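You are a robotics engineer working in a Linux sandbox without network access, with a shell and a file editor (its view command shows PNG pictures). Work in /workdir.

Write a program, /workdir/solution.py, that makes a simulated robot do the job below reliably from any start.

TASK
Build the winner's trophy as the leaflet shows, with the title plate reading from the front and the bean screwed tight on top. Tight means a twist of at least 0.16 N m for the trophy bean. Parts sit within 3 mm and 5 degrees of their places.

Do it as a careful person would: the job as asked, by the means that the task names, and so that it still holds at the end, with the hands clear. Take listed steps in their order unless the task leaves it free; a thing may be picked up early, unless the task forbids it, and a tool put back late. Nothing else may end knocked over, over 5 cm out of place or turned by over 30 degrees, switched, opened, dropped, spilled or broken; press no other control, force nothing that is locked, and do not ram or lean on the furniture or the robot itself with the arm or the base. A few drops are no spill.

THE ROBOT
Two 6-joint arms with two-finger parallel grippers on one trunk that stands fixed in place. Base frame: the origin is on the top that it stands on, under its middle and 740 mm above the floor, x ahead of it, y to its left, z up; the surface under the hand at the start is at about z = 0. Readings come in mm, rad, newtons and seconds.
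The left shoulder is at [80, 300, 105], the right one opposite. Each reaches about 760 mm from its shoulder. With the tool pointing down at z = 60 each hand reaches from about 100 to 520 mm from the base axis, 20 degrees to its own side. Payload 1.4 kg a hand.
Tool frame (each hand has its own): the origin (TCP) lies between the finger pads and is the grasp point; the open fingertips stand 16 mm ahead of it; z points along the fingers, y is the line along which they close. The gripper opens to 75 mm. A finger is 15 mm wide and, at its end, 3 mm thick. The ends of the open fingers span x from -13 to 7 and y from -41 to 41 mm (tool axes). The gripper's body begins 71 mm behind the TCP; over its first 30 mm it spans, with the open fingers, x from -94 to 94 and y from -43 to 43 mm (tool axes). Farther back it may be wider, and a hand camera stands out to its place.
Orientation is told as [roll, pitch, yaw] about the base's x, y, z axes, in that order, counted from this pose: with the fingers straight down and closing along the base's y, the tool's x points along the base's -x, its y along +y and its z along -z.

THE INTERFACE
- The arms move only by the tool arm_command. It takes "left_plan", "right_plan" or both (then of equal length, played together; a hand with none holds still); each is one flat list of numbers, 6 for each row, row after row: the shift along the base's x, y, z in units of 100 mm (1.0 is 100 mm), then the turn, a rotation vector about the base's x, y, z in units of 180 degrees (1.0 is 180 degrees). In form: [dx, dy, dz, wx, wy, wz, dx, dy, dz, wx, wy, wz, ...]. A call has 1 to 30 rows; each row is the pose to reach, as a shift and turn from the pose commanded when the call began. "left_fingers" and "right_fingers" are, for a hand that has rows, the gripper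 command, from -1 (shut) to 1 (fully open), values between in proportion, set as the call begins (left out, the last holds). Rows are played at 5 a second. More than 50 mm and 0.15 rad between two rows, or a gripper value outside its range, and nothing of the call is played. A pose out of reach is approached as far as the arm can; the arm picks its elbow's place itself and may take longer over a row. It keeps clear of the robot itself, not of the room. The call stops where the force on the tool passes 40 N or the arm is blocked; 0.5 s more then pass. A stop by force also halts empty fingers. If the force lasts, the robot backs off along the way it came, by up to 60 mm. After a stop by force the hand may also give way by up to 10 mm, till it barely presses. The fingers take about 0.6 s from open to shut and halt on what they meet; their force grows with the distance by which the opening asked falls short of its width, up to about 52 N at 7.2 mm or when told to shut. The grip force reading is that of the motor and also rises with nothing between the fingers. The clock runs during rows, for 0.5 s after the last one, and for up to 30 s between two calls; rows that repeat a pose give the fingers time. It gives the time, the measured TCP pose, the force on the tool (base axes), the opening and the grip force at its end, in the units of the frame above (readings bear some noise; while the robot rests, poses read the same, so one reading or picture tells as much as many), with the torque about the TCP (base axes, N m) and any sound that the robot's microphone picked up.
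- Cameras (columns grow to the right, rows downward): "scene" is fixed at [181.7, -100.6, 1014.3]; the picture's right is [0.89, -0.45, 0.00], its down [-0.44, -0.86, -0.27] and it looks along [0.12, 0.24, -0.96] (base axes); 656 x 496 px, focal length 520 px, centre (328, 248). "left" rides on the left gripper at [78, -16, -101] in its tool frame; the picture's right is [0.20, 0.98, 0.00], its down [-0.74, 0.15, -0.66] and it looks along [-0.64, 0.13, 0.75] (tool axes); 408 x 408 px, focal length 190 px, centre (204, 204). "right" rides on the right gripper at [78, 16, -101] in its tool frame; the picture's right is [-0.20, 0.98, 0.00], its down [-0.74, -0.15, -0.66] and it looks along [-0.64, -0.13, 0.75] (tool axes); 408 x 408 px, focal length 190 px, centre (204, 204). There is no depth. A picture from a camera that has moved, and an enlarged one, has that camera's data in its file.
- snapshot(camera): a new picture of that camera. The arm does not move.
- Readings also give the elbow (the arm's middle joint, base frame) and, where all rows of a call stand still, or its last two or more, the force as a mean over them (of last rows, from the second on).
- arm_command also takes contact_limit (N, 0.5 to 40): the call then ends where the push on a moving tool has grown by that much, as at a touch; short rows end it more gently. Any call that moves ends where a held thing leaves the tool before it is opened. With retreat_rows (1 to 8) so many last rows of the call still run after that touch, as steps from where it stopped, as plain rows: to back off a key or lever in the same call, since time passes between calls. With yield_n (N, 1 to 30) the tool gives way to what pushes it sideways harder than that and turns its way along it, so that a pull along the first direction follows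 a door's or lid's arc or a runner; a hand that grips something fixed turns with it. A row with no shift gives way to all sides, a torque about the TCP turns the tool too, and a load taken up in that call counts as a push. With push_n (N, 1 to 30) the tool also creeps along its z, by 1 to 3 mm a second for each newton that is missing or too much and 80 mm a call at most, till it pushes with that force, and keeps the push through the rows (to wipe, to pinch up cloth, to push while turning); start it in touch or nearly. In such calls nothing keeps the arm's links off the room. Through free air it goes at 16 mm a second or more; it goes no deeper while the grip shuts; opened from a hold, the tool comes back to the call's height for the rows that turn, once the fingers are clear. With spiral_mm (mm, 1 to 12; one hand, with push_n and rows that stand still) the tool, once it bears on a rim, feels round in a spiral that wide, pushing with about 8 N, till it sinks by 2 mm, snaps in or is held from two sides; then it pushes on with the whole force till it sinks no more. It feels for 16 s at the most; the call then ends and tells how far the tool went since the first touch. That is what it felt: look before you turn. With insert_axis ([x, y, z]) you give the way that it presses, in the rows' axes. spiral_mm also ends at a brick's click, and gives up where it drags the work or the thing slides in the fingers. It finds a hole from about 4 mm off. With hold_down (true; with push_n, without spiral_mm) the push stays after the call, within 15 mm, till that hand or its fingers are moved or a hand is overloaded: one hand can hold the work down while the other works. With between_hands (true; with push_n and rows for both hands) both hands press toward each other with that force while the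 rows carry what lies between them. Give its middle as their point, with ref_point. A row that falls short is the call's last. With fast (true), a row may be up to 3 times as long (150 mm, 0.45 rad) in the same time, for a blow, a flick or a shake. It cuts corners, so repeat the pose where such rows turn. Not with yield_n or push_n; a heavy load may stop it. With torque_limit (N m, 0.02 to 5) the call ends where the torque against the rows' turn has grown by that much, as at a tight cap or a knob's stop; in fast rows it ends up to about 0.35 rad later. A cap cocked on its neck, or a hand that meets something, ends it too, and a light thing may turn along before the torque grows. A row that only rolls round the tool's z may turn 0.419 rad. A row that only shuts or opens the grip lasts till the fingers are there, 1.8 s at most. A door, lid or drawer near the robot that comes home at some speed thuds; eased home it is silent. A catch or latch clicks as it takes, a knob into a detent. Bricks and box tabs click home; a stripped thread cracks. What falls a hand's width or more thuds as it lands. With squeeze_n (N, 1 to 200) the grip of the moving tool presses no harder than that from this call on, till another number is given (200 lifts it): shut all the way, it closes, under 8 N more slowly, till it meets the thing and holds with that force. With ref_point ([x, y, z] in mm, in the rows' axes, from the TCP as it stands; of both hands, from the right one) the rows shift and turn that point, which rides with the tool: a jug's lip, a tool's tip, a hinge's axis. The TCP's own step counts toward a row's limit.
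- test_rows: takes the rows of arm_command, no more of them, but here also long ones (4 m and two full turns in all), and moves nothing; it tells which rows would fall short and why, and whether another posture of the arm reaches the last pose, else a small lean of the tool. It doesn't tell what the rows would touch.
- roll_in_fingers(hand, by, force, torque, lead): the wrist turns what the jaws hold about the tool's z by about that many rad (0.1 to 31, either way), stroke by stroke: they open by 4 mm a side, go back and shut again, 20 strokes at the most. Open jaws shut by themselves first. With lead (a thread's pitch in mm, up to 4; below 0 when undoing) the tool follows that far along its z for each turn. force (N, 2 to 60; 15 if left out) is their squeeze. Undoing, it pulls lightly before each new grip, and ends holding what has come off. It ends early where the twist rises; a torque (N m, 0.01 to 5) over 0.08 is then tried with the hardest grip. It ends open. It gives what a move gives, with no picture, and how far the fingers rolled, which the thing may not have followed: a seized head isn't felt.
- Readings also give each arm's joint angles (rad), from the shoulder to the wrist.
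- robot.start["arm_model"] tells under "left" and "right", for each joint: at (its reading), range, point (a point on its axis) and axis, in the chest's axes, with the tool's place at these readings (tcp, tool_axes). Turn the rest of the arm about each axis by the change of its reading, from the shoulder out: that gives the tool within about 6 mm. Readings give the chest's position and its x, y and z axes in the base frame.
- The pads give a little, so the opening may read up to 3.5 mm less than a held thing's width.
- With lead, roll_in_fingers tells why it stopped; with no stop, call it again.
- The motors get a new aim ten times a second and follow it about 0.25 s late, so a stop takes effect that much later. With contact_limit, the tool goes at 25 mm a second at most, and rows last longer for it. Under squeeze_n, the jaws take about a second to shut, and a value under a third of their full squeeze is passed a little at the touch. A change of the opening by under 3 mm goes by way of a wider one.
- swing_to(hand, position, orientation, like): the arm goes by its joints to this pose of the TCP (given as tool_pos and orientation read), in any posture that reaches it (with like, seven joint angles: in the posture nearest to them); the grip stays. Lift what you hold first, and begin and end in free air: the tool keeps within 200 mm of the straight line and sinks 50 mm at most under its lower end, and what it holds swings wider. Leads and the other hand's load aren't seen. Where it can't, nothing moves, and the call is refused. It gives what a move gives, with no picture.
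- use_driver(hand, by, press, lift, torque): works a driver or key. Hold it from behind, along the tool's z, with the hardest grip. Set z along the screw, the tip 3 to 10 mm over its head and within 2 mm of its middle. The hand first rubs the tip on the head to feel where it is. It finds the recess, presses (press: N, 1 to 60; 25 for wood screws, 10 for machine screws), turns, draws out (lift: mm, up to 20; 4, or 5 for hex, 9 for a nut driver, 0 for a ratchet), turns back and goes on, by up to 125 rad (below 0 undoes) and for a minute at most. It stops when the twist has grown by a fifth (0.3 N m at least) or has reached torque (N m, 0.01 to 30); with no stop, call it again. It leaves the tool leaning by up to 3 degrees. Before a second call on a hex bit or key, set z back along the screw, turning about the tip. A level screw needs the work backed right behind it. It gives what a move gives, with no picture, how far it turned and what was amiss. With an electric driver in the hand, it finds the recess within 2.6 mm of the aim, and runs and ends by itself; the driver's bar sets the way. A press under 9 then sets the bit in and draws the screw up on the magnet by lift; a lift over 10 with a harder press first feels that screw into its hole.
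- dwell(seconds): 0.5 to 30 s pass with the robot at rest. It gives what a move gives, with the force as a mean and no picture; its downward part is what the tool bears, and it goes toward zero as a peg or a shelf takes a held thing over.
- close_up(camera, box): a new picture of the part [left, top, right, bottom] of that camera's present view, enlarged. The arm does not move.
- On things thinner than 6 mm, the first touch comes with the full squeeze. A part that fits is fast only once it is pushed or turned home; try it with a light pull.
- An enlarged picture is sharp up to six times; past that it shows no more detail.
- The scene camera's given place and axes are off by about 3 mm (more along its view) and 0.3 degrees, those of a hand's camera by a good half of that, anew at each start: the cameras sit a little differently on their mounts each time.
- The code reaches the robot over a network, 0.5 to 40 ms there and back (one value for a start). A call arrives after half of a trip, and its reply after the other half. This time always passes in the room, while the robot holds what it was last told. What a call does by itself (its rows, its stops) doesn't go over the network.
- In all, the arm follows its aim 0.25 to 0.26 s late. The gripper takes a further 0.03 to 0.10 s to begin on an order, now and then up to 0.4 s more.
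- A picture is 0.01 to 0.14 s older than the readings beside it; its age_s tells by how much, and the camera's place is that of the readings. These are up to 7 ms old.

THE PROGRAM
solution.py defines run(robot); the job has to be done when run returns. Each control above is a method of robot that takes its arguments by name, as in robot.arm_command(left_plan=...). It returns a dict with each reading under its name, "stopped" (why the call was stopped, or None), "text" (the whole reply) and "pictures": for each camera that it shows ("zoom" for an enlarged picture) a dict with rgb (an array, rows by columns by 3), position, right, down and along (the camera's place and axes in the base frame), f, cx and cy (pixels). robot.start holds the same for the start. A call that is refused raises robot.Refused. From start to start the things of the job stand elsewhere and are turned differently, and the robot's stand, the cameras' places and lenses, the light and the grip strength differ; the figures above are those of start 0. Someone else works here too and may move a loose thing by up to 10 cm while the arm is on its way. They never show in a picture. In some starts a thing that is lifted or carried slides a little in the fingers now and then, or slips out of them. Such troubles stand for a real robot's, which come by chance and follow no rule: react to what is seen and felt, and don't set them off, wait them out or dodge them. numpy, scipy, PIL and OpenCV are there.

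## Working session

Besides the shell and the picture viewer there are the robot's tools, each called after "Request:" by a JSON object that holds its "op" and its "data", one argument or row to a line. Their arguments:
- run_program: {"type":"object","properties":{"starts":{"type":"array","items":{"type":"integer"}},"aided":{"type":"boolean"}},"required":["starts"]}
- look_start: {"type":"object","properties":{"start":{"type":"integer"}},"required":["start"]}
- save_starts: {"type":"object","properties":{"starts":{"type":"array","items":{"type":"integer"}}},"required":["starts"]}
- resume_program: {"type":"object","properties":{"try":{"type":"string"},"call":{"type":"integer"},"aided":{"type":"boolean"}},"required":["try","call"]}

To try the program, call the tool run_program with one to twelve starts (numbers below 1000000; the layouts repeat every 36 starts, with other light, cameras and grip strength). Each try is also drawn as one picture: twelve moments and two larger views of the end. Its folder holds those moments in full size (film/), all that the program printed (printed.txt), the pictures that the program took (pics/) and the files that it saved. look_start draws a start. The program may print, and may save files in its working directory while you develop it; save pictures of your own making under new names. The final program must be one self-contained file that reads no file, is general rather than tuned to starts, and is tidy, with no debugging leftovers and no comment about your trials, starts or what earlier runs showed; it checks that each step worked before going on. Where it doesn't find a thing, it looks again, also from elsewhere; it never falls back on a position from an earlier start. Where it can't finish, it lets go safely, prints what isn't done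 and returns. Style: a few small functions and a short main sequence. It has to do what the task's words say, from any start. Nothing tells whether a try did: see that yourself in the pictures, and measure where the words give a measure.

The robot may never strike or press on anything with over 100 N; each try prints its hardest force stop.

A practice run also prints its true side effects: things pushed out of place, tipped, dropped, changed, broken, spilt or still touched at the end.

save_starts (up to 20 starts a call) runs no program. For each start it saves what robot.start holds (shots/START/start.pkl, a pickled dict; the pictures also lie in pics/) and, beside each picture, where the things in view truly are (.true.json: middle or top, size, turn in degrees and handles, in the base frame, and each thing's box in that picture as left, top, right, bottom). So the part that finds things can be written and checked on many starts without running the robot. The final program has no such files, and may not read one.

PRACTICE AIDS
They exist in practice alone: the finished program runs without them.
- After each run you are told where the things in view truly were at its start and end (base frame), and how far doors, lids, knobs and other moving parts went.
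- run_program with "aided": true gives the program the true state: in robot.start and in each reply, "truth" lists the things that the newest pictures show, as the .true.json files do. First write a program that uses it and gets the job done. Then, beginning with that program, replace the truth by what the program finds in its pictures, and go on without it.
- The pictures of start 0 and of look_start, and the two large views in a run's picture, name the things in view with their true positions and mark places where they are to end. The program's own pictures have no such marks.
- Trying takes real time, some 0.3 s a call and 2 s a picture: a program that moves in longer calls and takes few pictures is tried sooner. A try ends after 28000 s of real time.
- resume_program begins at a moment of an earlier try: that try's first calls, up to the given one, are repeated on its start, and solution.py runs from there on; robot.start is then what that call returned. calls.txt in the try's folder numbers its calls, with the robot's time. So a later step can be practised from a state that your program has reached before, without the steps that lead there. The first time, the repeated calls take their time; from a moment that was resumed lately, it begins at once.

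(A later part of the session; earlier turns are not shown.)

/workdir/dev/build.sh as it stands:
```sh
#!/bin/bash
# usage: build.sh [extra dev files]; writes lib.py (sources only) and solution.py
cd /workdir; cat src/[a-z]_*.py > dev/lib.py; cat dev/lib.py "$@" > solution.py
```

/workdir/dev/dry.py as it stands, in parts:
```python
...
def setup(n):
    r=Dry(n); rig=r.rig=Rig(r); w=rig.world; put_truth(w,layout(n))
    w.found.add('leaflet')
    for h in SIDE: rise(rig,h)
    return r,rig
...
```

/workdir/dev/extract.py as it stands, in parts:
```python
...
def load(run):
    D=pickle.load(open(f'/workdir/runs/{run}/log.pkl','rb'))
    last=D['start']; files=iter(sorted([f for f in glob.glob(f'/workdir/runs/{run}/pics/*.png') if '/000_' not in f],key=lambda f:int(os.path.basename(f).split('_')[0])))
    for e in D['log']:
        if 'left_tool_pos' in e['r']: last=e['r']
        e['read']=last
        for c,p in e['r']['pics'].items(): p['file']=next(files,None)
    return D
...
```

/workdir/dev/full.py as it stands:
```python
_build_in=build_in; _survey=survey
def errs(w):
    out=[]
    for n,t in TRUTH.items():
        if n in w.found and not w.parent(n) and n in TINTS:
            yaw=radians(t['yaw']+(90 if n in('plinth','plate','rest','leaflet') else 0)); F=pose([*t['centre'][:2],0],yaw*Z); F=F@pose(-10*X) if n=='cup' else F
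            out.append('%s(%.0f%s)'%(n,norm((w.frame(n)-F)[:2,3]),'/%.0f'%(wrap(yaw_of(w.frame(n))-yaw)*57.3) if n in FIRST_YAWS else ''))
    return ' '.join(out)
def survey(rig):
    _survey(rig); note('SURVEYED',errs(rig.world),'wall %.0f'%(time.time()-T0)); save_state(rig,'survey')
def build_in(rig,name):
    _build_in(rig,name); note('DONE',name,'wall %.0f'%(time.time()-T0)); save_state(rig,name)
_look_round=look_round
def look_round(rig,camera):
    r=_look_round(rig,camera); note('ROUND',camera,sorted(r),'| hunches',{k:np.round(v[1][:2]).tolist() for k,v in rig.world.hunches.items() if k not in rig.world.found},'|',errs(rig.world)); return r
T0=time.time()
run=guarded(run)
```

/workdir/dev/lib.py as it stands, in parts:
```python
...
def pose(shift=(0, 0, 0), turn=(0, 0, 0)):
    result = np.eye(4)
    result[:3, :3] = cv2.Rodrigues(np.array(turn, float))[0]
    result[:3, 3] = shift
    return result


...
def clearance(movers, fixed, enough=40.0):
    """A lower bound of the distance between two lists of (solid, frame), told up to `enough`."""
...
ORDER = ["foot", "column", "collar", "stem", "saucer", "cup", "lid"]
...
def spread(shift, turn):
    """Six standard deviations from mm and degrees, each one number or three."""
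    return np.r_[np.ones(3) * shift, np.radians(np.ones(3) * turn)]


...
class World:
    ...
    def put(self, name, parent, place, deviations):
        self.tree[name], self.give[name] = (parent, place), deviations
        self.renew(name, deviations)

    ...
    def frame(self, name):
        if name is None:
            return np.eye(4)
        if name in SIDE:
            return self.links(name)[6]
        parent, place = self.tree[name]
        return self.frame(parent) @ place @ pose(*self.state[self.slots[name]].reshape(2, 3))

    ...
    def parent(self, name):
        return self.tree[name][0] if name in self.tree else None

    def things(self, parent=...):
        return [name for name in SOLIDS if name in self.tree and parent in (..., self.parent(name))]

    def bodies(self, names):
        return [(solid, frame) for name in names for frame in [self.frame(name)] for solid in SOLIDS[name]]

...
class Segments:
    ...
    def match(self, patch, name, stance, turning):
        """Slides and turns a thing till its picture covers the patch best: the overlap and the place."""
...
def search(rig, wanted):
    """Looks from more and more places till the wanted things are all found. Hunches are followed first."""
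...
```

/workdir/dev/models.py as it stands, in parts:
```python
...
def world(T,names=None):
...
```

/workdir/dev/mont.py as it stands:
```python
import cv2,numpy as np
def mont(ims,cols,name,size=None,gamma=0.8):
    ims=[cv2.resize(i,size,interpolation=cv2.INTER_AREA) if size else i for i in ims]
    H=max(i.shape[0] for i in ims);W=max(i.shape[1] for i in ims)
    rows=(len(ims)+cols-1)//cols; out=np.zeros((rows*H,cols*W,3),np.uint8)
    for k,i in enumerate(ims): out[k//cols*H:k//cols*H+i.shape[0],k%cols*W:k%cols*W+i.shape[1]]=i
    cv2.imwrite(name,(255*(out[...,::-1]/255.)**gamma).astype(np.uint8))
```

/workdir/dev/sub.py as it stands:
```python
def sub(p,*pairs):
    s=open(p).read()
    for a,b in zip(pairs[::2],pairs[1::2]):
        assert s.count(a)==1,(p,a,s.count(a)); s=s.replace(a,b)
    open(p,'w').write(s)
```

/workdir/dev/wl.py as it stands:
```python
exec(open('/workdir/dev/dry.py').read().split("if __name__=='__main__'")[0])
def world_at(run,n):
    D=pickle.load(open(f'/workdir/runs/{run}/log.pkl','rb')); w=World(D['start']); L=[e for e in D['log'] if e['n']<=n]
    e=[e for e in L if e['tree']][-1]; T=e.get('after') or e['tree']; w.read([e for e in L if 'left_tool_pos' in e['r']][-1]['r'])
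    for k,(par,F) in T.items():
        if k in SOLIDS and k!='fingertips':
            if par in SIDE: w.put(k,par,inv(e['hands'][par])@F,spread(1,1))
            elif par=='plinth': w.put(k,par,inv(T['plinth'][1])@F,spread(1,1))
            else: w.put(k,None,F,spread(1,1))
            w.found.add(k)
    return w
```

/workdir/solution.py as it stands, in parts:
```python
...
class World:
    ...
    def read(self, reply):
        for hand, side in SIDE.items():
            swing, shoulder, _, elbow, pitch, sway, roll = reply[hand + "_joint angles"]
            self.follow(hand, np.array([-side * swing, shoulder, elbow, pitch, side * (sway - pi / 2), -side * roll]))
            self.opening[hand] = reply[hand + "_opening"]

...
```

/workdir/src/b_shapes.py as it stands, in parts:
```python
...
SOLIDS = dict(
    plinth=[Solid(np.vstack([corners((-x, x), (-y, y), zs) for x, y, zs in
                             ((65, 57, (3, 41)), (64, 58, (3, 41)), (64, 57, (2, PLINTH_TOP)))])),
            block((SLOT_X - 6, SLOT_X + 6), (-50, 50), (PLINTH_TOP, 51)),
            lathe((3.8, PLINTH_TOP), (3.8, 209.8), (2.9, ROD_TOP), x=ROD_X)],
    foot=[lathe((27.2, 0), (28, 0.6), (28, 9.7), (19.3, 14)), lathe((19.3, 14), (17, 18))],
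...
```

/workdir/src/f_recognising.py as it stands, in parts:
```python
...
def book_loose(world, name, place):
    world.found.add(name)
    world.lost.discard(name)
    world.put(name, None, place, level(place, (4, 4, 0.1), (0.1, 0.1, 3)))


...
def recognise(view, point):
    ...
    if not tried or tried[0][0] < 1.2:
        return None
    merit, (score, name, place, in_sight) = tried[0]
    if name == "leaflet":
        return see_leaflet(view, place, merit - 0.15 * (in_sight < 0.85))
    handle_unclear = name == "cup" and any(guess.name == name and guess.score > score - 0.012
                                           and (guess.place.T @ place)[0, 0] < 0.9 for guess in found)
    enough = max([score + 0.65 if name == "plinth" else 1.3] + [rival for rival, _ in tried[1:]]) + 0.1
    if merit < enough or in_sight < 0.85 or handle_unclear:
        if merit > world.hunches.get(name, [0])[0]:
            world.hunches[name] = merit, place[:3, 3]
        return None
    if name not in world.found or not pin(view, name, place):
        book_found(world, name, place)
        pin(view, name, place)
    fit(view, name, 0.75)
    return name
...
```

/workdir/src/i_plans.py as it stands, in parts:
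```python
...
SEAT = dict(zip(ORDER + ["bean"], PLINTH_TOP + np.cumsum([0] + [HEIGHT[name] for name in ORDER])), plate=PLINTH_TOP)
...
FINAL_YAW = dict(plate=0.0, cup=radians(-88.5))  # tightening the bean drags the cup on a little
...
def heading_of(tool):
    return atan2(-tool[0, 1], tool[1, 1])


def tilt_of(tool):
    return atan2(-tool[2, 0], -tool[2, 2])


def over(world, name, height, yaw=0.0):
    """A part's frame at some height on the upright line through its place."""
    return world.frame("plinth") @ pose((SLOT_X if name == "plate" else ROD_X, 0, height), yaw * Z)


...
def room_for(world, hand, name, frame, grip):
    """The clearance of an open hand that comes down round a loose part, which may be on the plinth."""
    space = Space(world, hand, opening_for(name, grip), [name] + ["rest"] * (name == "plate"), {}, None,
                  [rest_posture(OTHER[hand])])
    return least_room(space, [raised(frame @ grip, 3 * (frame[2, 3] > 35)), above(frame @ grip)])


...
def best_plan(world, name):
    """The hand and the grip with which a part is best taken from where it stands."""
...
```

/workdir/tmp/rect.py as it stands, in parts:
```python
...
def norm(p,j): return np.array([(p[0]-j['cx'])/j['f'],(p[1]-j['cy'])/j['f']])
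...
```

```bash
cd /workdir; dev/build.sh dev/hooks.py dev/full.py; python -c "import ast;ast.parse(open('solution.py').read())"; rm -rf src_bak4; cp -r src src_bak4
```

```text
(no output)
```

Request:
{"op": "run_program", "data": {
  "starts": [152,153,154,155,156,157,158,159,160,161,162,163],
  "aided": true
}}

```text
start 152: the program ran to its end; ended at 779 s after 443 calls; force stops 0; side effects: none; picture: runs/038_start152/film.png
truly, at the start (base frame, mm): title plate middle [342.0, 164.0, 26.0], turned -79.0 degrees; trophy foot middle [432.0, -289.0, 9.0], turned -105.0 degrees; trophy column middle [358.0, 337.0, 17.0], turned -176.0 degrees; trophy collar middle [407.0, -9.0, 6.0], turned -25.0 degrees; trophy stem middle [135.0, 89.0, 10.0], turned -26.0 degrees; trophy saucer middle [444.0, -124.0, 10.0], turned 40.0 degrees; trophy cup middle [465.0, 271.0, 19.0], turned 72.0 degrees; trophy lid middle [214.0, -210.0, 9.0], turned 4.0 degrees; trophy bean middle [247.0, -400.0, 29.0], turned -154.0 degrees; plate rest middle [342.0, 164.0, 9.0], turned -79.0 degrees; trophy plinth middle [290.0, -50.0, 105.0], turned -90.0 degrees; leaflet middle [643.0, -57.0, 133.0], turned -96.0 degrees
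truly, at the end (base frame, mm): title plate middle [240.0, -50.0, 60.0], turned -90.0 degrees; trophy foot middle [303.0, -50.0, 51.0], turned -14.0 degrees; trophy column middle [302.0, -51.0, 77.0], turned 155.0 degrees; trophy saucer middle [303.0, -50.0, 136.0], turned 61.0 degrees; trophy cup middle [303.0, -59.0, 165.0], turned -89.0 degrees; trophy lid middle [302.0, -49.0, 192.0], turned -53.0 degrees; trophy bean middle [302.0, -50.0, 230.0], turned -94.0 degrees
The trophy is built and the bean is tight.

start 153: the program ran to its end; ended at 789 s after 453 calls; force stops 0; side effects: none; picture: runs/038_start153/film.png
truly, at the start (base frame, mm): title plate middle [261.0, 313.0, 26.0], turned -94.0 degrees; trophy foot middle [60.0, -145.0, 9.0], turned 178.0 degrees; trophy column middle [369.0, 70.0, 17.0], turned -135.0 degrees; trophy collar middle [348.0, -223.0, 6.0], turned -21.0 degrees; trophy stem middle [403.0, 273.0, 10.0], turned 163.0 degrees; trophy saucer middle [22.0, 117.0, 10.0], turned -148.0 degrees; trophy cup middle [387.0, 368.0, 19.0], turned -124.0 degrees; trophy lid middle [309.0, -377.0, 9.0], turned 89.0 degrees; trophy bean middle [429.0, -203.0, 29.0], turned -174.0 degrees; plate rest middle [261.0, 313.0, 9.0], turned -94.0 degrees; trophy plinth middle [240.0, 100.0, 105.0], turned -90.0 degrees; leaflet middle [594.0, 94.0, 133.0], turned -79.0 degrees
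truly, at the end (base frame, mm): title plate middle [190.0, 101.0, 60.0], turned -90.0 degrees; trophy foot middle [252.0, 99.0, 51.0], turned -64.0 degrees; trophy stem middle [253.0, 100.0, 116.0], turned 122.0 degrees; trophy saucer middle [253.0, 99.0, 136.0], turned -151.0 degrees; trophy cup middle [253.0, 90.0, 165.0], turned -88.0 degrees; trophy lid middle [252.0, 100.0, 192.0], turned 171.0 degrees; trophy bean middle [252.0, 100.0, 230.0], turned -91.0 degrees; plate rest middle [260.0, 313.0, 9.0], turned -94.0 degrees
The trophy is built and the bean is tight.

start 154: the program ran to its end; ended at 784 s after 442 calls; force stops 0; side effects: none; picture: runs/038_start154/film.png
truly, at the start (base frame, mm): title plate middle [286.0, 236.0, 26.0], turned -69.0 degrees; trophy foot middle [387.0, -80.0, 9.0], turned 0.0 degrees; trophy column middle [255.0, 359.0, 17.0], turned -72.0 degrees; trophy collar middle [183.0, 108.0, 6.0], turned -8.0 degrees; trophy stem middle [263.0, 107.0, 10.0], turned 34.0 degrees; trophy saucer middle [153.0, -145.0, 10.0], turned 67.0 degrees; trophy cup middle [394.0, 77.0, 19.0], turned -126.0 degrees; trophy lid middle [111.0, -435.0, 9.0], turned 163.0 degrees; trophy bean middle [284.0, -274.0, 29.0], turned -43.0 degrees; plate rest middle [286.0, 236.0, 9.0], turned -69.0 degrees; leaflet middle [617.0, 89.0, 133.0], turned -91.0 degrees; trophy plinth middle [240.0, 0.0, 105.0], turned -90.0 degrees
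truly, at the end (base frame, mm): title plate middle [190.0, 0.0, 60.0], turned -90.0 degrees; trophy foot middle [252.0, 1.0, 51.0], turned 43.0 degrees; trophy column middle [252.0, 1.0, 77.0], turned 127.0 degrees; trophy collar middle [253.0, -1.0, 100.0], turned 44.0 degrees; trophy saucer middle [252.0, 1.0, 136.0], turned 4.0 degrees; trophy cup middle [253.0, -10.0, 165.0], turned -89.0 degrees; trophy lid middle [252.0, 1.0, 192.0], turned 26.0 degrees; trophy bean middle [252.0, 0.0, 230.0], turned 77.0 degrees; plate rest middle [284.0, 235.0, 9.0], turned -69.0 degrees
Trouble with the cup: the left arm was stopped: stopped in row 3 (left hand): the held thing left the tool; the commanded pose is now the measured one
The trophy is built and the bean is tight.

start 155: the program ran to its end; ended at 920 s after 601 calls; force stops 0; side effects: none; picture: runs/038_start155/film.png
truly, at the start (base frame, mm): title plate middle [221.0, -8.0, 26.0], turned -121.0 degrees; trophy foot middle [285.0, -512.0, 9.0], turned -106.0 degrees; trophy column middle [333.0, 29.0, 17.0], turned 75.0 degrees; trophy collar middle [451.0, -288.0, 6.0], turned 1.0 degrees; trophy stem middle [135.0, 199.0, 10.0], turned -53.0 degrees; trophy saucer middle [363.0, -234.0, 10.0], turned -176.0 degrees; trophy cup middle [325.0, -53.0, 19.0], turned 176.0 degrees; trophy lid middle [247.0, -380.0, 9.0], turned 170.0 degrees; trophy bean middle [321.0, -333.0, 29.0], turned 29.0 degrees; trophy plinth middle [240.0, -200.0, 105.0], turned -90.0 degrees; leaflet middle [617.0, -278.0, 133.0], turned -92.0 degrees; plate rest middle [221.0, -8.0, 9.0], turned -121.0 degrees
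truly, at the end (base frame, mm): title plate middle [190.0, -200.0, 60.0], turned -90.0 degrees; trophy foot middle [252.0, -199.0, 51.0], turned -82.0 degrees; trophy column middle [252.0, -201.0, 77.0], turned -2.0 degrees; trophy collar middle [253.0, -200.0, 100.0], turned -48.0 degrees; trophy stem middle [252.0, -200.0, 116.0], turned 167.0 degrees; trophy saucer middle [252.0, -199.0, 136.0], turned 107.0 degrees; trophy cup middle [252.0, -211.0, 165.0], turned -89.0 degrees; trophy lid middle [253.0, -200.0, 192.0], turned 161.0 degrees; trophy bean middle [252.0, -200.0, 230.0], turned 22.0 degrees
The trophy is built and the bean is tight.

start 156: the program ran to its end; ended at 921 s after 549 calls; force stops 0; side effects: none; picture: runs/038_start156/film.png
truly, at the start (base frame, mm): title plate middle [286.0, 269.0, 26.0], turned -66.0 degrees; trophy foot middle [310.0, -195.0, 9.0], turned -71.0 degrees; trophy column middle [91.0, 70.0, 17.0], turned 148.0 degrees; trophy collar middle [356.0, -330.0, 6.0], turned 129.0 degrees; trophy stem middle [464.0, 499.0, 10.0], turned 104.0 degrees; trophy saucer middle [449.0, 107.0, 10.0], turned 162.0 degrees; trophy cup middle [225.0, 441.0, 19.0], turned 114.0 degrees; trophy lid middle [509.0, -149.0, 9.0], turned -44.0 degrees; trophy bean middle [222.0, -349.0, 29.0], turned -118.0 degrees; plate rest middle [286.0, 269.0, 9.0], turned -66.0 degrees; trophy plinth middle [290.0, 100.0, 105.0], turned -90.0 degrees; leaflet middle [640.0, 124.0, 133.0], turned -93.0 degrees
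truly, at the end (base frame, mm): title plate middle [240.0, 99.0, 60.0], turned -90.0 degrees; trophy foot middle [302.0, 101.0, 51.0], turned -23.0 degrees; trophy column middle [303.0, 100.0, 77.0], turned -167.0 degrees; trophy collar middle [302.0, 101.0, 100.0], turned -153.0 degrees; trophy stem middle [302.0, 99.0, 116.0], turned 31.0 degrees; trophy saucer middle [303.0, 99.0, 136.0], turned 176.0 degrees; trophy cup middle [302.0, 89.0, 165.0], turned -91.0 degrees; trophy lid middle [303.0, 100.0, 192.0], turned -12.0 degrees; trophy bean middle [302.0, 100.0, 229.0], turned -76.0 degrees; plate rest middle [284.0, 268.0, 9.0], turned -66.0 degrees
Trouble with the lid: the lid is not where it was
The trophy is built and the bean is tight.

start 157: the program ran to its end; ended at 454 s after 469 calls; force stops 0; side effects: none; picture: runs/038_start157/film.png
truly, at the start (base frame, mm): title plate middle [366.0, 266.0, 26.0], turned -104.0 degrees; trophy foot middle [66.0, -104.0, 9.0], turned -178.0 degrees; trophy column middle [207.0, 427.0, 17.0], turned 52.0 degrees; trophy collar middle [458.0, 203.0, 6.0], turned -99.0 degrees; trophy stem middle [113.0, 151.0, 10.0], turned 39.0 degrees; trophy saucer middle [212.0, -294.0, 10.0], turned 157.0 degrees; trophy cup middle [499.0, 383.0, 19.0], turned -38.0 degrees; trophy lid middle [437.0, -61.0, 9.0], turned -79.0 degrees; trophy bean middle [301.0, -334.0, 29.0], turned -114.0 degrees; plate rest middle [366.0, 266.0, 9.0], turned -104.0 degrees; trophy plinth middle [290.0, 50.0, 105.0], turned -90.0 degrees; leaflet middle [677.0, 120.0, 133.0], turned -91.0 degrees
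truly, at the end (base frame, mm): title plate middle [240.0, 50.0, 60.0], turned -90.0 degrees; trophy foot middle [51.0, -55.0, 9.0], turned -178.0 degrees; trophy collar middle [458.0, 203.0, 6.0], turned -99.0 degrees; trophy stem middle [113.0, 151.0, 10.0], turned 39.0 degrees; trophy saucer middle [212.0, -294.0, 10.0], turned 157.0 degrees; trophy cup middle [499.0, 383.0, 19.0], turned -38.0 degrees; trophy lid middle [437.0, -61.0, 9.0], turned -79.0 degrees; trophy bean middle [301.0, -334.0, 29.0], turned -114.0 degrees; plate rest middle [364.0, 267.0, 9.0], turned -104.0 degrees
Trouble with the foot: the foot is not where it was
Not done: foot, column, collar, stem, saucer, cup, lid, bean (not found: foot)

start 158: the program ran to its end; ended at 842 s after 500 calls; force stops 0; side effects: none; picture: runs/038_start158/film.png
truly, at the start (base frame, mm): title plate middle [400.0, 223.0, 26.0], turned -107.0 degrees; trophy foot middle [356.0, -234.0, 9.0], turned -57.0 degrees; trophy column middle [393.0, -84.0, 17.0], turned 42.0 degrees; trophy collar middle [415.0, 121.0, 6.0], turned -31.0 degrees; trophy stem middle [305.0, 192.0, 10.0], turned 91.0 degrees; trophy saucer middle [157.0, -87.0, 10.0], turned 154.0 degrees; trophy cup middle [207.0, 181.0, 19.0], turned -4.0 degrees; trophy lid middle [138.0, -384.0, 9.0], turned 173.0 degrees; trophy bean middle [256.0, -132.0, 29.0], turned -24.0 degrees; plate rest middle [400.0, 223.0, 9.0], turned -107.0 degrees; trophy plinth middle [290.0, 50.0, 105.0], turned -90.0 degrees; leaflet middle [647.0, 107.0, 133.0], turned -94.0 degrees
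truly, at the end (base frame, mm): title plate middle [240.0, 50.0, 60.0], turned -90.0 degrees; trophy foot middle [303.0, 50.0, 51.0], turned 29.0 degrees; trophy column middle [303.0, 50.0, 77.0], turned 86.0 degrees; trophy collar middle [302.0, 50.0, 100.0], turned 14.0 degrees; trophy stem middle [302.0, 49.0, 116.0], turned 97.0 degrees; trophy saucer middle [303.0, 50.0, 136.0], turned 172.0 degrees; trophy cup middle [303.0, 41.0, 165.0], turned -89.0 degrees; trophy lid middle [302.0, 50.0, 192.0], turned -24.0 degrees; trophy bean middle [302.0, 50.0, 230.0], turned 61.0 degrees; plate rest middle [400.0, 223.0, 9.0], turned -108.0 degrees
Trouble with the collar: the collar is not where it was
Trouble with the collar: the left arm was stopped: stopped in row 4 (left hand): the held thing left the tool; the commanded pose is now the measured one
While drawing back: the left arm cannot reach along its way
While drawing back: the left arm cannot reach along its way
The trophy is built and the bean is tight.

start 159: the program ran to its end; ended at 745 s after 426 calls; force stops 0; side effects: none; picture: runs/038_start159/film.png
truly, at the start (base frame, mm): title plate middle [449.0, 146.0, 26.0], turned -74.0 degrees; trophy foot middle [294.0, -214.0, 9.0], turned -171.0 degrees; trophy column middle [425.0, -50.0, 17.0], turned -15.0 degrees; trophy collar middle [467.0, -160.0, 6.0], turned -61.0 degrees; trophy stem middle [135.0, 60.0, 10.0], turned -121.0 degrees; trophy saucer middle [238.0, -473.0, 10.0], turned 102.0 degrees; trophy cup middle [302.0, 204.0, 19.0], turned -6.0 degrees; trophy lid middle [219.0, -329.0, 9.0], turned -53.0 degrees; trophy bean middle [380.0, -224.0, 29.0], turned -169.0 degrees; plate rest middle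 [449.0, 146.0, 9.0], turned -74.0 degrees; trophy plinth middle [290.0, -50.0, 105.0], turned -90.0 degrees; leaflet middle [662.0, 11.0, 133.0], turned -86.0 degrees
truly, at the end (base frame, mm): title plate middle [240.0, -50.0, 60.0], turned -90.0 degrees; trophy foot middle [303.0, -50.0, 51.0], turned -104.0 degrees; trophy column middle [302.0, -49.0, 77.0], turned -92.0 degrees; trophy collar middle [303.0, -51.0, 100.0], turned -29.0 degrees; trophy stem middle [303.0, -50.0, 116.0], turned -127.0 degrees; trophy saucer middle [302.0, -49.0, 136.0], turned -155.0 degrees; trophy cup middle [301.0, -60.0, 165.0], turned -89.0 degrees; trophy lid middle [303.0, -50.0, 192.0], turned -70.0 degrees; trophy bean middle [302.0, -50.0, 230.0], turned -114.0 degrees
The trophy is built and the bean is tight.

start 160: the program ran to its end; ended at 807 s after 475 calls; force stops 0; side effects: none; picture: runs/038_start160/film.png
truly, at the start (base frame, mm): title plate middle [346.0, 247.0, 26.0], turned -87.0 degrees; trophy foot middle [455.0, -78.0, 9.0], turned 117.0 degrees; trophy column middle [493.0, 128.0, 17.0], turned 18.0 degrees; trophy collar middle [202.0, -60.0, 6.0], turned 9.0 degrees; trophy stem middle [502.0, 428.0, 10.0], turned -102.0 degrees; trophy saucer middle [49.0, -143.0, 10.0], turned -68.0 degrees; trophy cup middle [153.0, 47.0, 19.0], turned -172.0 degrees; trophy lid middle [345.0, -228.0, 9.0], turned 165.0 degrees; trophy bean middle [372.0, -373.0, 29.0], turned 68.0 degrees; plate rest middle [346.0, 247.0, 9.0], turned -87.0 degrees; trophy plinth middle [290.0, 50.0, 105.0], turned -90.0 degrees; leaflet middle [650.0, 100.0, 133.0], turned -84.0 degrees
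truly, at the end (base frame, mm): title plate middle [240.0, 50.0, 60.0], turned -90.0 degrees; trophy foot middle [303.0, 50.0, 51.0], turned -171.0 degrees; trophy column middle [303.0, 50.0, 77.0], turned 21.0 degrees; trophy collar middle [303.0, 51.0, 100.0], turned 9.0 degrees; trophy stem middle [303.0, 50.0, 116.0], turned -153.0 degrees; trophy saucer middle [303.0, 50.0, 136.0], turned 8.0 degrees; trophy cup middle [303.0, 40.0, 165.0], turned -89.0 degrees; trophy lid middle [303.0, 50.0, 192.0], turned -154.0 degrees; trophy bean middle [302.0, 50.0, 230.0], turned 45.0 degrees; plate rest middle [345.0, 247.0, 9.0], turned -86.0 degrees
Trouble with the cup: the cup is not where it was
The trophy is built and the bean is tight.

start 161: the program ran to its end; ended at 816 s after 484 calls; force stops 0; side effects: none; picture: runs/038_start161/film.png
truly, at the start (base frame, mm): title plate middle [322.0, 212.0, 26.0], turned -61.0 degrees; trophy foot middle [422.0, -221.0, 9.0], turned 166.0 degrees; trophy column middle [202.0, 393.0, 17.0], turned -104.0 degrees; trophy collar middle [196.0, -120.0, 6.0], turned -76.0 degrees; trophy stem middle [471.0, 186.0, 10.0], turned 14.0 degrees; trophy saucer middle [293.0, -239.0, 10.0], turned -46.0 degrees; trophy cup middle [439.0, 39.0, 19.0], turned -94.0 degrees; trophy bean middle [446.0, -397.0, 29.0], turned 16.0 degrees; plate rest middle [322.0, 212.0, 9.0], turned -61.0 degrees; leaflet middle [612.0, 91.0, 133.0], turned -93.0 degrees; trophy plinth middle [240.0, 0.0, 105.0], turned -90.0 degrees
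truly, at the end (base frame, mm): title plate middle [190.0, -1.0, 60.0], turned -90.0 degrees; trophy foot middle [253.0, 0.0, 51.0], turned -100.0 degrees; trophy collar middle [253.0, 0.0, 100.0], turned -108.0 degrees; trophy stem middle [252.0, -1.0, 116.0], turned -20.0 degrees; trophy saucer middle [252.0, 1.0, 136.0], turned 26.0 degrees; trophy cup middle [251.0, -9.0, 165.0], turned -90.0 degrees; trophy lid middle [252.0, 0.0, 192.0], turned 149.0 degrees; trophy bean middle [252.0, 0.0, 230.0], turned 73.0 degrees
The trophy is built and the bean is tight.

start 162: the program ran to its end; ended at 781 s after 462 calls; force stops 0; side effects: none; picture: runs/038_start162/film.png
truly, at the start (base frame, mm): title plate middle [361.0, 156.0, 26.0], turned -97.0 degrees; trophy foot middle [223.0, -456.0, 9.0], turned -156.0 degrees; trophy column middle [262.0, 224.0, 17.0], turned 116.0 degrees; trophy stem middle [321.0, 375.0, 10.0], turned 106.0 degrees; trophy saucer middle [123.0, -149.0, 10.0], turned -36.0 degrees; trophy cup middle [496.0, 251.0, 19.0], turned -7.0 degrees; trophy lid middle [319.0, -180.0, 9.0], turned 157.0 degrees; trophy bean middle [163.0, -527.0, 29.0], turned 121.0 degrees; plate rest middle [361.0, 156.0, 9.0], turned -97.0 degrees; leaflet middle [633.0, -160.0, 133.0], turned -96.0 degrees; trophy plinth middle [290.0, -50.0, 105.0], turned -90.0 degrees
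truly, at the end (base frame, mm): title plate middle [240.0, -51.0, 60.0], turned -90.0 degrees; trophy foot middle [302.0, -51.0, 51.0], turned -75.0 degrees; trophy column middle [303.0, -51.0, 77.0], turned 82.0 degrees; trophy collar middle [302.0, -51.0, 100.0], turned 31.0 degrees; trophy stem middle [302.0, -51.0, 116.0], turned 21.0 degrees; trophy saucer middle [303.0, -50.0, 136.0], turned -118.0 degrees; trophy cup middle [303.0, -60.0, 165.0], turned -88.0 degrees; trophy lid middle [302.0, -49.0, 192.0], turned 178.0 degrees; trophy bean middle [302.0, -50.0, 230.0], turned -160.0 degrees
Trouble with the stem: the stem is not where it was
The trophy is built and the bean is tight.

start 163: the program ran to its end; ended at 1037 s after 593 calls; force stops 0; side effects: none; picture: runs/038_start163/film.png
truly, at the start (base frame, mm): title plate middle [350.0, 213.0, 26.0], turned -66.0 degrees; trophy foot middle [201.0, -209.0, 9.0], turned 7.0 degrees; trophy column middle [406.0, 124.0, 17.0], turned -90.0 degrees; trophy collar middle [414.0, -159.0, 6.0], turned 60.0 degrees; trophy stem middle [239.0, 127.0, 10.0], turned 127.0 degrees; trophy saucer middle [403.0, 19.0, 10.0], turned 8.0 degrees; trophy cup middle [206.0, 232.0, 19.0], turned 148.0 degrees; trophy lid middle [357.0, -360.0, 9.0], turned 175.0 degrees; trophy bean middle [316.0, -212.0, 29.0], turned -118.0 degrees; plate rest middle [350.0, 213.0, 9.0], turned -66.0 degrees; leaflet middle [603.0, 46.0, 133.0], turned -93.0 degrees; trophy plinth middle [240.0, 0.0, 105.0], turned -90.0 degrees
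truly, at the end (base frame, mm): title plate middle [190.0, 0.0, 60.0], turned -90.0 degrees; trophy foot middle [251.0, -1.0, 51.0], turned -2.0 degrees; trophy column middle [252.0, -1.0, 77.0], turned -99.0 degrees; trophy collar middle [252.0, 1.0, 100.0], turned 97.0 degrees; trophy stem middle [252.0, -1.0, 116.0], turned 124.0 degrees; trophy saucer middle [251.0, -1.0, 136.0], turned -12.0 degrees; trophy cup middle [251.0, -9.0, 164.0], turned -91.0 degrees; trophy lid middle [251.0, 0.0, 192.0], turned -118.0 degrees; trophy bean middle [252.0, 0.0, 229.0], turned 119.0 degrees
Trouble with the collar: the collar is not where it was
The trophy is built and the bean is tight.
```

```bash
cd /workdir; sed -n '/TROUBLE foot/,$p' runs/038_start157/notes.txt | grep 'search\|foot' | grep -v ROUND | cut -c1-170 | head -70; echo; grep -B12 -A25 'left the tool' runs/038_start158/notes.txt | grep -v ' fit ' | cut -c1-190 | head -50
```

```text
[95] TROUBLE foot the foot is not where it was <foot 51 -55 9 y-178 t0>
[99] search ['foot'] foot right [ 1.5  -0.47  2.09  1.33 -0.02 -0.01]
[104] tried foot 0.94 0.92 0 s0.8| cup 0.81 0.54 99 s0.8|
[110] search ['foot'] foot left [-1.25 -0.49  2.06  1.1  -0.4   0.57]
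[114] tried foot 0.91 0.92 0 s0.7|
[117] search ['foot'] foot scene None
[130] tried foot 0.95 0.91 0 s0.8| cup 0.93 0.42 136 s0.7|
[140] tried rest 0.56 0.00 -100 s0.5| foot 0.42 0.00 0 s1.0|
[140] search ['foot'] foot scene None
[150] tried foot 0.95 0.91 0 s0.8| cup 0.93 0.43 136 s0.7|
[160] tried rest 0.56 0.00 -98 s0.5| foot 0.42 0.00 0 s1.0|
[160] search ['foot'] foot scene None
[172] tried foot 0.95 0.91 0 s0.8| cup 0.93 0.45 139 s0.7|
[182] tried rest 0.56 0.00 78 s0.5| foot 0.42 0.00 0 s1.0|
[182] search ['foot'] None scene None
[192] tried foot 0.95 0.91 0 s0.8| cup 0.93 0.44 136 s0.7|
[202] tried rest 0.56 0.00 -99 s0.5| foot 0.42 0.00 0 s1.0|
[202] search ['foot'] None left None
[204] tried foot 0.91 0.82 0 s0.7| saucer 0.77 0.25 0 s0.6|
[206] tried foot 0.91 0.83 0 s0.8| saucer 0.76 0.21 0 s0.6|
[209] search ['foot'] None right None
[213] tried foot 0.95 0.92 0 s0.8| cup 0.80 0.42 154 s0.8|
[220] search ['foot'] None left [-0.17 -0.39  1.56  1.42  0.    0.  ]
[229] search ['foot'] None right [ 0.17 -0.39  1.56  1.42  0.    0.  ]
[237] search ['foot'] None left [ 0.61 -0.39  1.56  1.42  0.    0.  ]
[246] search ['foot'] None right [-0.61 -0.39  1.56  1.42  0.    0.  ]
[248] search ['foot'] None left [-0.79 -0.39  1.56  1.42  0.    0.  ]
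[259] search ['foot'] None right [ 0.79 -0.39  1.56  1.42  0.    0.  ]
[271] search ['foot'] None scene None
[280] tried foot 0.94 0.92 0 s0.8| cup 0.93 0.48 136 s0.7|
[292] tried rest 0.57 0.00 -101 s0.5| foot 0.42 0.00 0 s1.0|
[292] search ['foot'] None left [-1.4  -0.36  1.92  1.41  0.    0.  ]
[302] search ['foot'] None right [ 1.4  -0.36  1.92  1.41  0.    0.  ]
[306] tried foot 0.97 0.89 0 s0.8| cup 0.83 0.39 164 s0.8|
[314] search ['foot'] None left [-0.44 -0.36  1.92  1.41  0.    0.  ]
[321] search ['foot'] None right [ 0.44 -0.36  1.92  1.41  0.    0.  ]
[336] search ['foot'] None left [ 0.52 -0.36  1.92  1.41  0.    0.  ]
[345] search ['foot'] None right [-0.52 -0.36  1.92  1.41  0.    0.  ]
[349] search ['foot'] None left [ 1.48 -0.36  1.92  1.41  0.    0.  ]
[356] search ['foot'] None right [-1.48 -0.36  1.92  1.41  0.    0.  ]
[359] search ['foot'] None left [-1.92 -0.36  1.92  1.41  0.    0.  ]
[366] tried saucer 0.79 0.95 0 s0.5| foot 0.77 0.20 0 s0.6|
[368] search ['foot'] None right [ 1.92 -0.36  1.92  1.41  0.    0.  ]
[372] tried foot 0.98 0.95 0 s0.8|
[376] tried bean 0.66 0.18 -34 s0.9| rest 0.64 0.00 -26 s0.5| foot 0.54 0.00 0 s0.5|
[377] search ['foot'] None scene None
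[386] tried foot 0.88 0.88 0 s0.8| cup 0.90 0.45 94 s0.7|
[397] tried rest 0.56 0.00 77 s0.5| foot 0.42 0.00 0 s1.0|
[398] search ['foot'] None left [ 1.4  -0.39  1.56  1.42  0.    0.  ]
[403] search ['foot'] None right [-1.4  -0.39  1.56  1.42  0.    0.  ]
[405] search ['foot'] None left [ 0.17 -0.39  1.56  1.42  0.    0.  ]
[415] search ['foot'] None right [-0.17 -0.39  1.56  1.42  0.    0.  ]
[419] search ['foot'] None left [-1.4  -0.39  1.56  1.42  0.    0.  ]
[424] tried foot 0.94 0.92 0 s0.6| cup 0.80 0.44 99 s0.5|
[425] tried foot 0.94 0.88 0 s0.6| cup 0.79 0.44 102 s0.5|
[432] search ['foot'] None right [ 1.4  -0.39  1.56  1.42  0.    0.  ]
[445] search ['foot'] None scene None
[456] tried foot 0.96 0.77 0 s0.5| cup 0.97 0.50 75 s0.5|
[462] tried foot 0.96 0.75 0 s0.5| cup 0.97 0.46 75 s0.5|
[465] tried rest 0.57 0.00 78 s0.5| foot 0.42 0.00 0 s1.0|
[466] search ['foot'] None None None

[165] tried rest 0.96 0.73 -18 s1.0|
[166] tried 
[167] tried 
[168] tried collar 0.84 0.87 0 s1.0|
[169] tried rest 0.79 0.00 -120 s0.5| cup 0.76 0.00 -20 s0.5| bean 0.70 0.00 66 s1.0|
[169] ROUND left ['collar', 'rest'] | hunches {} | collar(6) stem(7) saucer(7) cup(7/-0) lid(8) bean(7/2) rest(7/1) plinth(7/0) leaflet(3/1)
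[171] !! every row is in reach 
[178] closed collar 39.8 [1.39 0.44 1.33] [ 0.02 -0.07  0.17] [ 1.58 -0.12  1.42]
[180] STOPPED stopped in row 4 (left hand): the held thing left the tool; the commanded pose is now the measured one
[180] TROUBLE collar the left arm was stopped: stopped in row 4 (left hand): the held thing left the tool; the commanded pose is now the measured one <collar 427 45 6 y-35 t0>
[184] search ['collar'] collar left [-0.64  0.49  1.11  1.26  0.   -0.01]
[187] tried leaflet 0.98 0.76 -2 s0.5|
[188] tried rest 0.61 0.00 0 s0.5|
[189] tried rest 0.82 0.39 71 s0.5|
[190] tried rest 0.76 0.00 -117 s1.0| cup 0.64 0.00 -38 s1.0|
[191] tried rest 0.65 0.80 12 s0.8|
[192] tried collar 0.88 0.92 0 s1.0|
[193] tried leaflet 0.84 1.00 -3 s0.5| rest 0.75 0.00 -116 s1.0|
[193] ROUND left ['collar', 'leaflet'] | hunches {} | collar(7) stem(7) saucer(7) cup(7/-0) lid(8) bean(7/2) rest(7/1) plinth(7/0) leaflet(3/1)
[195] !! every row is in reach 
[202] closed collar 41.0 [ 0.11 -0.34  0.21] [-0.15  0.03 -0.11] [0.32 0.74 1.87]
[204] ===== collar left tilt 35 ends 0.0 heading -47
[208] seen {'plinth', 'collar'} [-2.18  0.13 21.11] sd [0.29 0.31 0.28] in hand [ 0.01 -0.34  1.26 -0.21 -0.08 -0.83]
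[212] seen {'plinth', 'collar'} [ 0.59 -1.74  8.29] sd [0.28 0.29 0.25] in hand [-0.   -0.26  1.26 -0.16 -0.   -0.24]
```

```bash
cd /workdir; cat > tmp/t3.py <<'EOF'
exec(open('/workdir/dev/wl.py').read())
import re
for f in sorted(glob.glob('runs/029*/notes.txt')+glob.glob('runs/03[014578]*/notes.txt')):
    for l in open(f):
        m=re.match(r'\[(\d+)\] TROUBLE (\w+) the \w+ is not where it was <\w+ (-?\d+) (-?\d+) (-?\d+)',l)
        if m:
            run=f.split('/')[1]; n=int(m[1]); name=m[2]; P=np.array([float(m[3]),float(m[4]),0])
            try: w=world_at(run,n-1)
            except Exception as e: print(run,'?',e); continue
            old=w.frame(name)[:3,3]; b=[(SOLIDS[name][0],pose(P))]
            g={k:clearance(b,w.bodies([k]),99) for k in w.things() if k!=name and w.parent(k) is None}; k=min(g,key=g.get)
            print(run,name,old[:2].round(),'->',P[:2],'moved %.0f'%norm((P-old)[:2]),'gap %.0f %s'%(g[k],k))
EOF
python tmp/t3.py; grep -n -A6 'def stand\|stand=' src/b_shapes.py | head -5
```

```text
035_start134 saucer [ 143. -430.] -> [ 239. -424.] moved 96 gap 7 lid
035_start136 collar [ 418. -219.] -> [ 466. -247.] moved 56 gap 24 lid
035_start138 column [234. 551.] -> [195. 586.] moved 53 gap 99 plinth
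035_start140 saucer [ 367. -244.] -> [ 391. -195.] moved 54 gap 55 plinth
035_start143 cup [361. 299.] -> [321. 337.] moved 55 gap 99 plinth
037_start145 foot [ 258. -285.] -> [ 331. -341.] moved 92 gap 85 lid
037_start145 bean [ 448. -252.] -> [ 441. -273.] moved 22 gap 98 plinth
038_start156 lid [ 516. -144.] -> [ 469. -189.] moved 65 gap 99 plinth
038_start157 foot [  69. -106.] -> [ 51. -55.] moved 54 gap -5 stand
038_start158 collar [409. 118.] -> [422.  47.] moved 72 gap 53 plinth
038_start160 cup [169.  49.] -> [174. -45.] moved 94 gap 38 plinth
038_start162 stem [322. 375.] -> [356. 429.] moved 64 gap 99 plinth
038_start163 collar [ 415. -163.] -> [ 468. -215.] moved 74 gap 39 leaflet
28:    stand=[lathe((52, 0), (52, 40), count=16), Solid(np.vstack([ring(36, 40, count=8), ring(30, 750, -300, count=8)])),
29-           block((26, 97), (200, 400), (-9, 2)), block((26, 97), (-400, -200), (-9, 2))])
30-RIMS = dict(plinth=[corners((SLOT_X - 6, SLOT_X + 6), (-50, 50), (51,)), ring(2.9, ROD_TOP, ROD_X)],
31-            plate=[corners((-1.5, 1.5), ys, zs) for ys, zs in (((-45, 45), (36,)), ((45,), (0, 36)), ((-45,), (0, 36)))],
32-            rest=[corners((-22, 22), (-52, 52), (8,)), corners((-5.7, 5.7), (-51, 51), (17,))],
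```

```bash
cd /workdir; python - <<'EOF'
import sys,cv2,glob,numpy as np,pickle; sys.path.insert(0,'dev')
from mont import mont
D=pickle.load(open('runs/038_start157/log.pkl','rb'))
pics=[e['n'] for e in D['log'] if e['r']['pics']]
fs=sorted(glob.glob('runs/038_start157/pics/*png')); print(len(pics),len(fs))
ims=[cv2.resize(cv2.imread(fs[pics.index(n)+len(fs)-len(pics)])[...,::-1].copy(),(400,400)) for n in (104,114,130,372)]
mont(ims,4,'tmp/a.png',gamma=.7)
EOF
```

```text
397 400
```

View /workdir/tmp/a.png

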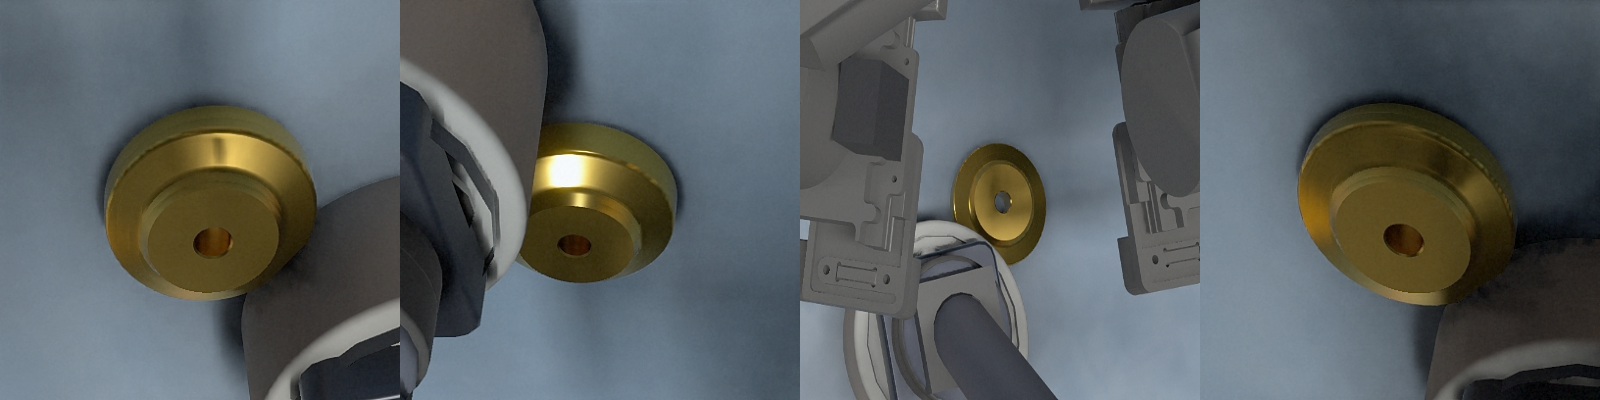

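```bash
cd /workdir; python - <<'EOF'
import sys; sys.path.insert(0,'dev')
from sub import sub
sub('src/f_recognising.py','if merit < enough or in_sight < 0.85 or handle_unclear:','if merit < enough or in_sight < (0.65 if name in world.lost else 0.85) or handle_unclear:')
EOF
dev/build.sh; cat > dev/drymove.py <<'EOF'
"""can a moved part be taken and placed? python dev/drymove.py N..."""
exec(open('/workdir/dev/wl.py').read())
for n in map(int,sys.argv[1:]):
  r,rig=setup(n%36); w=rig.world; ch=np.random.default_rng(n); out=[]
  w.put('plate','plinth',inv(w.frame('plinth'))@over(w,'plate',SEAT['plate']),spread(1,1))
  for name in ORDER+['bean']:
    if name in w.tree:
      old=w.frame(name)
      for k in range(2):
        while True:
            a=ch.uniform(0,7); F=pose(ch.uniform(50,100)*np.array([np.cos(a),np.sin(a),0]))@old; b=[(s,F) for s in SOLIDS[name]]
            g={k:clearance(b,w.bodies([k]),99)+5*(k=='stand') for k in w.things() if k!=name}; near=min(g,key=g.get)
            if g[near]>1: break
        book_loose(w,name,F)
        try: best_plan(w,name)
        except Trouble: out.append('%s %s gap %.0f %s;'%(name,F[:2,3].round(),g[near],near))
    w.put(name,'plinth',inv(w.frame('plinth'))@over(w,name,SEAT[name],FINAL_YAW.get(name,0)),spread(1,1))
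  print(n,*out,flush=True)
EOF
export OMP_NUM_THREADS=1; timeout 560 python dev/drymove.py $(seq 0 2 35) > tmp/d0.txt 2>&1 & timeout 560 python dev/drymove.py $(seq 1 2 35) > tmp/d1.txt 2>&1; wait; cat tmp/d0.txt tmp/d1.txt | sort -n | cut -c1-220 | grep ';\|Error'; cat tmp/d0.txt tmp/d1.txt | wc -l
cat > tmp/t2.py <<'EOF'
exec(open('/workdir/dev/wl.py').read())
w=world_at('038_start157',465); book_loose(w,'foot',pose((53,-57,0))); h,g=best_plan(w,'foot'); print(h,tilt_of(g),heading_of(g),room_for(w,h,'foot',w.frame('foot'),g))
EOF
python tmp/t2.py
```

```text
3 saucer [ 138. -237.] gap 11 stand;
5 collar [  84. -211.] gap 3 stand;
7 foot [ 145. -308.] gap 25 stand;
9 foot [  18. -223.] gap 3 stand; stem [498. 263.] gap 6 leaflet;
10 lid [  96. -380.] gap 3 stand;
13 saucer [ 163. -320.] gap 29 stand;
14 lid [ 161. -338.] gap 40 stand;
15 lid [ 154. -283.] gap 33 stand;
17 column [122. 405.] gap 15 stand; lid [ 102. -277.] gap 3 stand;
18 saucer [  96. -226.] gap 3 stand;
19 cup [117. 218.] gap 6 stand; cup [145. 271.] gap 19 stand;
22 foot [ 124. -298.] gap 4 stand; lid [  56. -241.] gap 3 stand;
25 cup [140. 387.] gap 15 stand; lid [ 135. -352.] gap 14 stand;
26 column [  14. -207.] gap 3 stand;
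27 column [375. -82.] gap 3 plinth; bean [ 587. -387.] gap 72 leaflet;
33 foot [ 123. -343.] gap 3 stand;
34 lid [ 127. -389.] gap 6 stand;
35 foot [  92. -374.] gap 3 stand;
36
right 0.7330382858376185 2.384993110432796 20.0
```

```bash
cd /workdir; cat > tmp/t3.py <<'EOF'
import pickle,glob,numpy as np,re
for run in '031_start108 031_start118 034_start128 035_start142 036_start112 036_start113 036_start116 038_start154 038_start158'.split():
    L=pickle.load(open(f'runs/{run}/log.pkl','rb'))['log']; i=next(i for i,e in enumerate(L) if 'left the tool' in (e['r'].get('stopped') or ''))
    name=[re.search(r'TROUBLE (\w+)',l)[1] for l in open(f'runs/{run}/notes.txt') if 'TROUBLE' in l and 'left the tool' in l][0]
    e=L[i]; h='left' if '(left hand)' in e['r']['stopped'] else 'right'
    j=max(k for k in range(i) if L[k]['args'].get(h+'_fingers')==-1)
    nth=sum(1 for k in range(i) if -1 in (L[k]['args'].get('left_fingers'),L[k]['args'].get('right_fingers')))
    tr=[(x['n'],t) for x in L[i:i+40] for t in x['r'].get('truth') or [] if t['name'].endswith(name)]
    print(run,name,'grasp#',nth,'t+%.1f'%(e['r']['time']-L[j]['r']['time']),'tool z %.0f'%e['r'][h+'_tool_pos'][2],'open',[x['r'].get(h+'_opening') for x in L[i-1:i+2]],'->',tr and (np.round(tr[-1][1]['centre']),round(tr[-1][1]['tilt'])))
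EOF
python tmp/t3.py
```

```text
031_start108 saucer grasp# 12 t+7.2 tool z 267 open [26.4, 3.4, 0.0] -> (array([302.,  50., 136.]), 0)
031_start118 plate grasp# 1 t+12.2 tool z 118 open [2.2, 0.0, 0.0] -> (array([172., -68.,  24.]), 11)
034_start128 cup grasp# 36 t+6.2 tool z 109 open [56.6, 20.9, 0.0] -> (array([445., 133.,  19.]), 180)
035_start142 saucer grasp# 10 t+8.8 tool z 284 open [27.0, 0.7, 0.7] -> (array([302.,   1., 136.]), 0)
036_start112 collar grasp# 3 t+3.3 tool z 91 open [40.5, 8.8, 0.0] -> (array([330., -41.,   6.]), 180)
036_start113 saucer grasp# 6 t+2.3 tool z 44 open [26.8, 0.0, 0.0] -> (array([ 198., -494.,   10.]), 0)
036_start116 foot grasp# 2 t+6.0 tool z 205 open [53.6, 17.7, 0.0] -> (array([ 394., -144.,   16.]), 16)
038_start154 cup grasp# 11 t+3.3 tool z 111 open [56.9, 16.4, 0.0] -> (array([253., -11., 165.]), 0)
038_start158 collar grasp# 6 t+3.8 tool z 87 open [39.8, 5.0, 0.0] -> (array([302.,  50., 178.]), 2)
```

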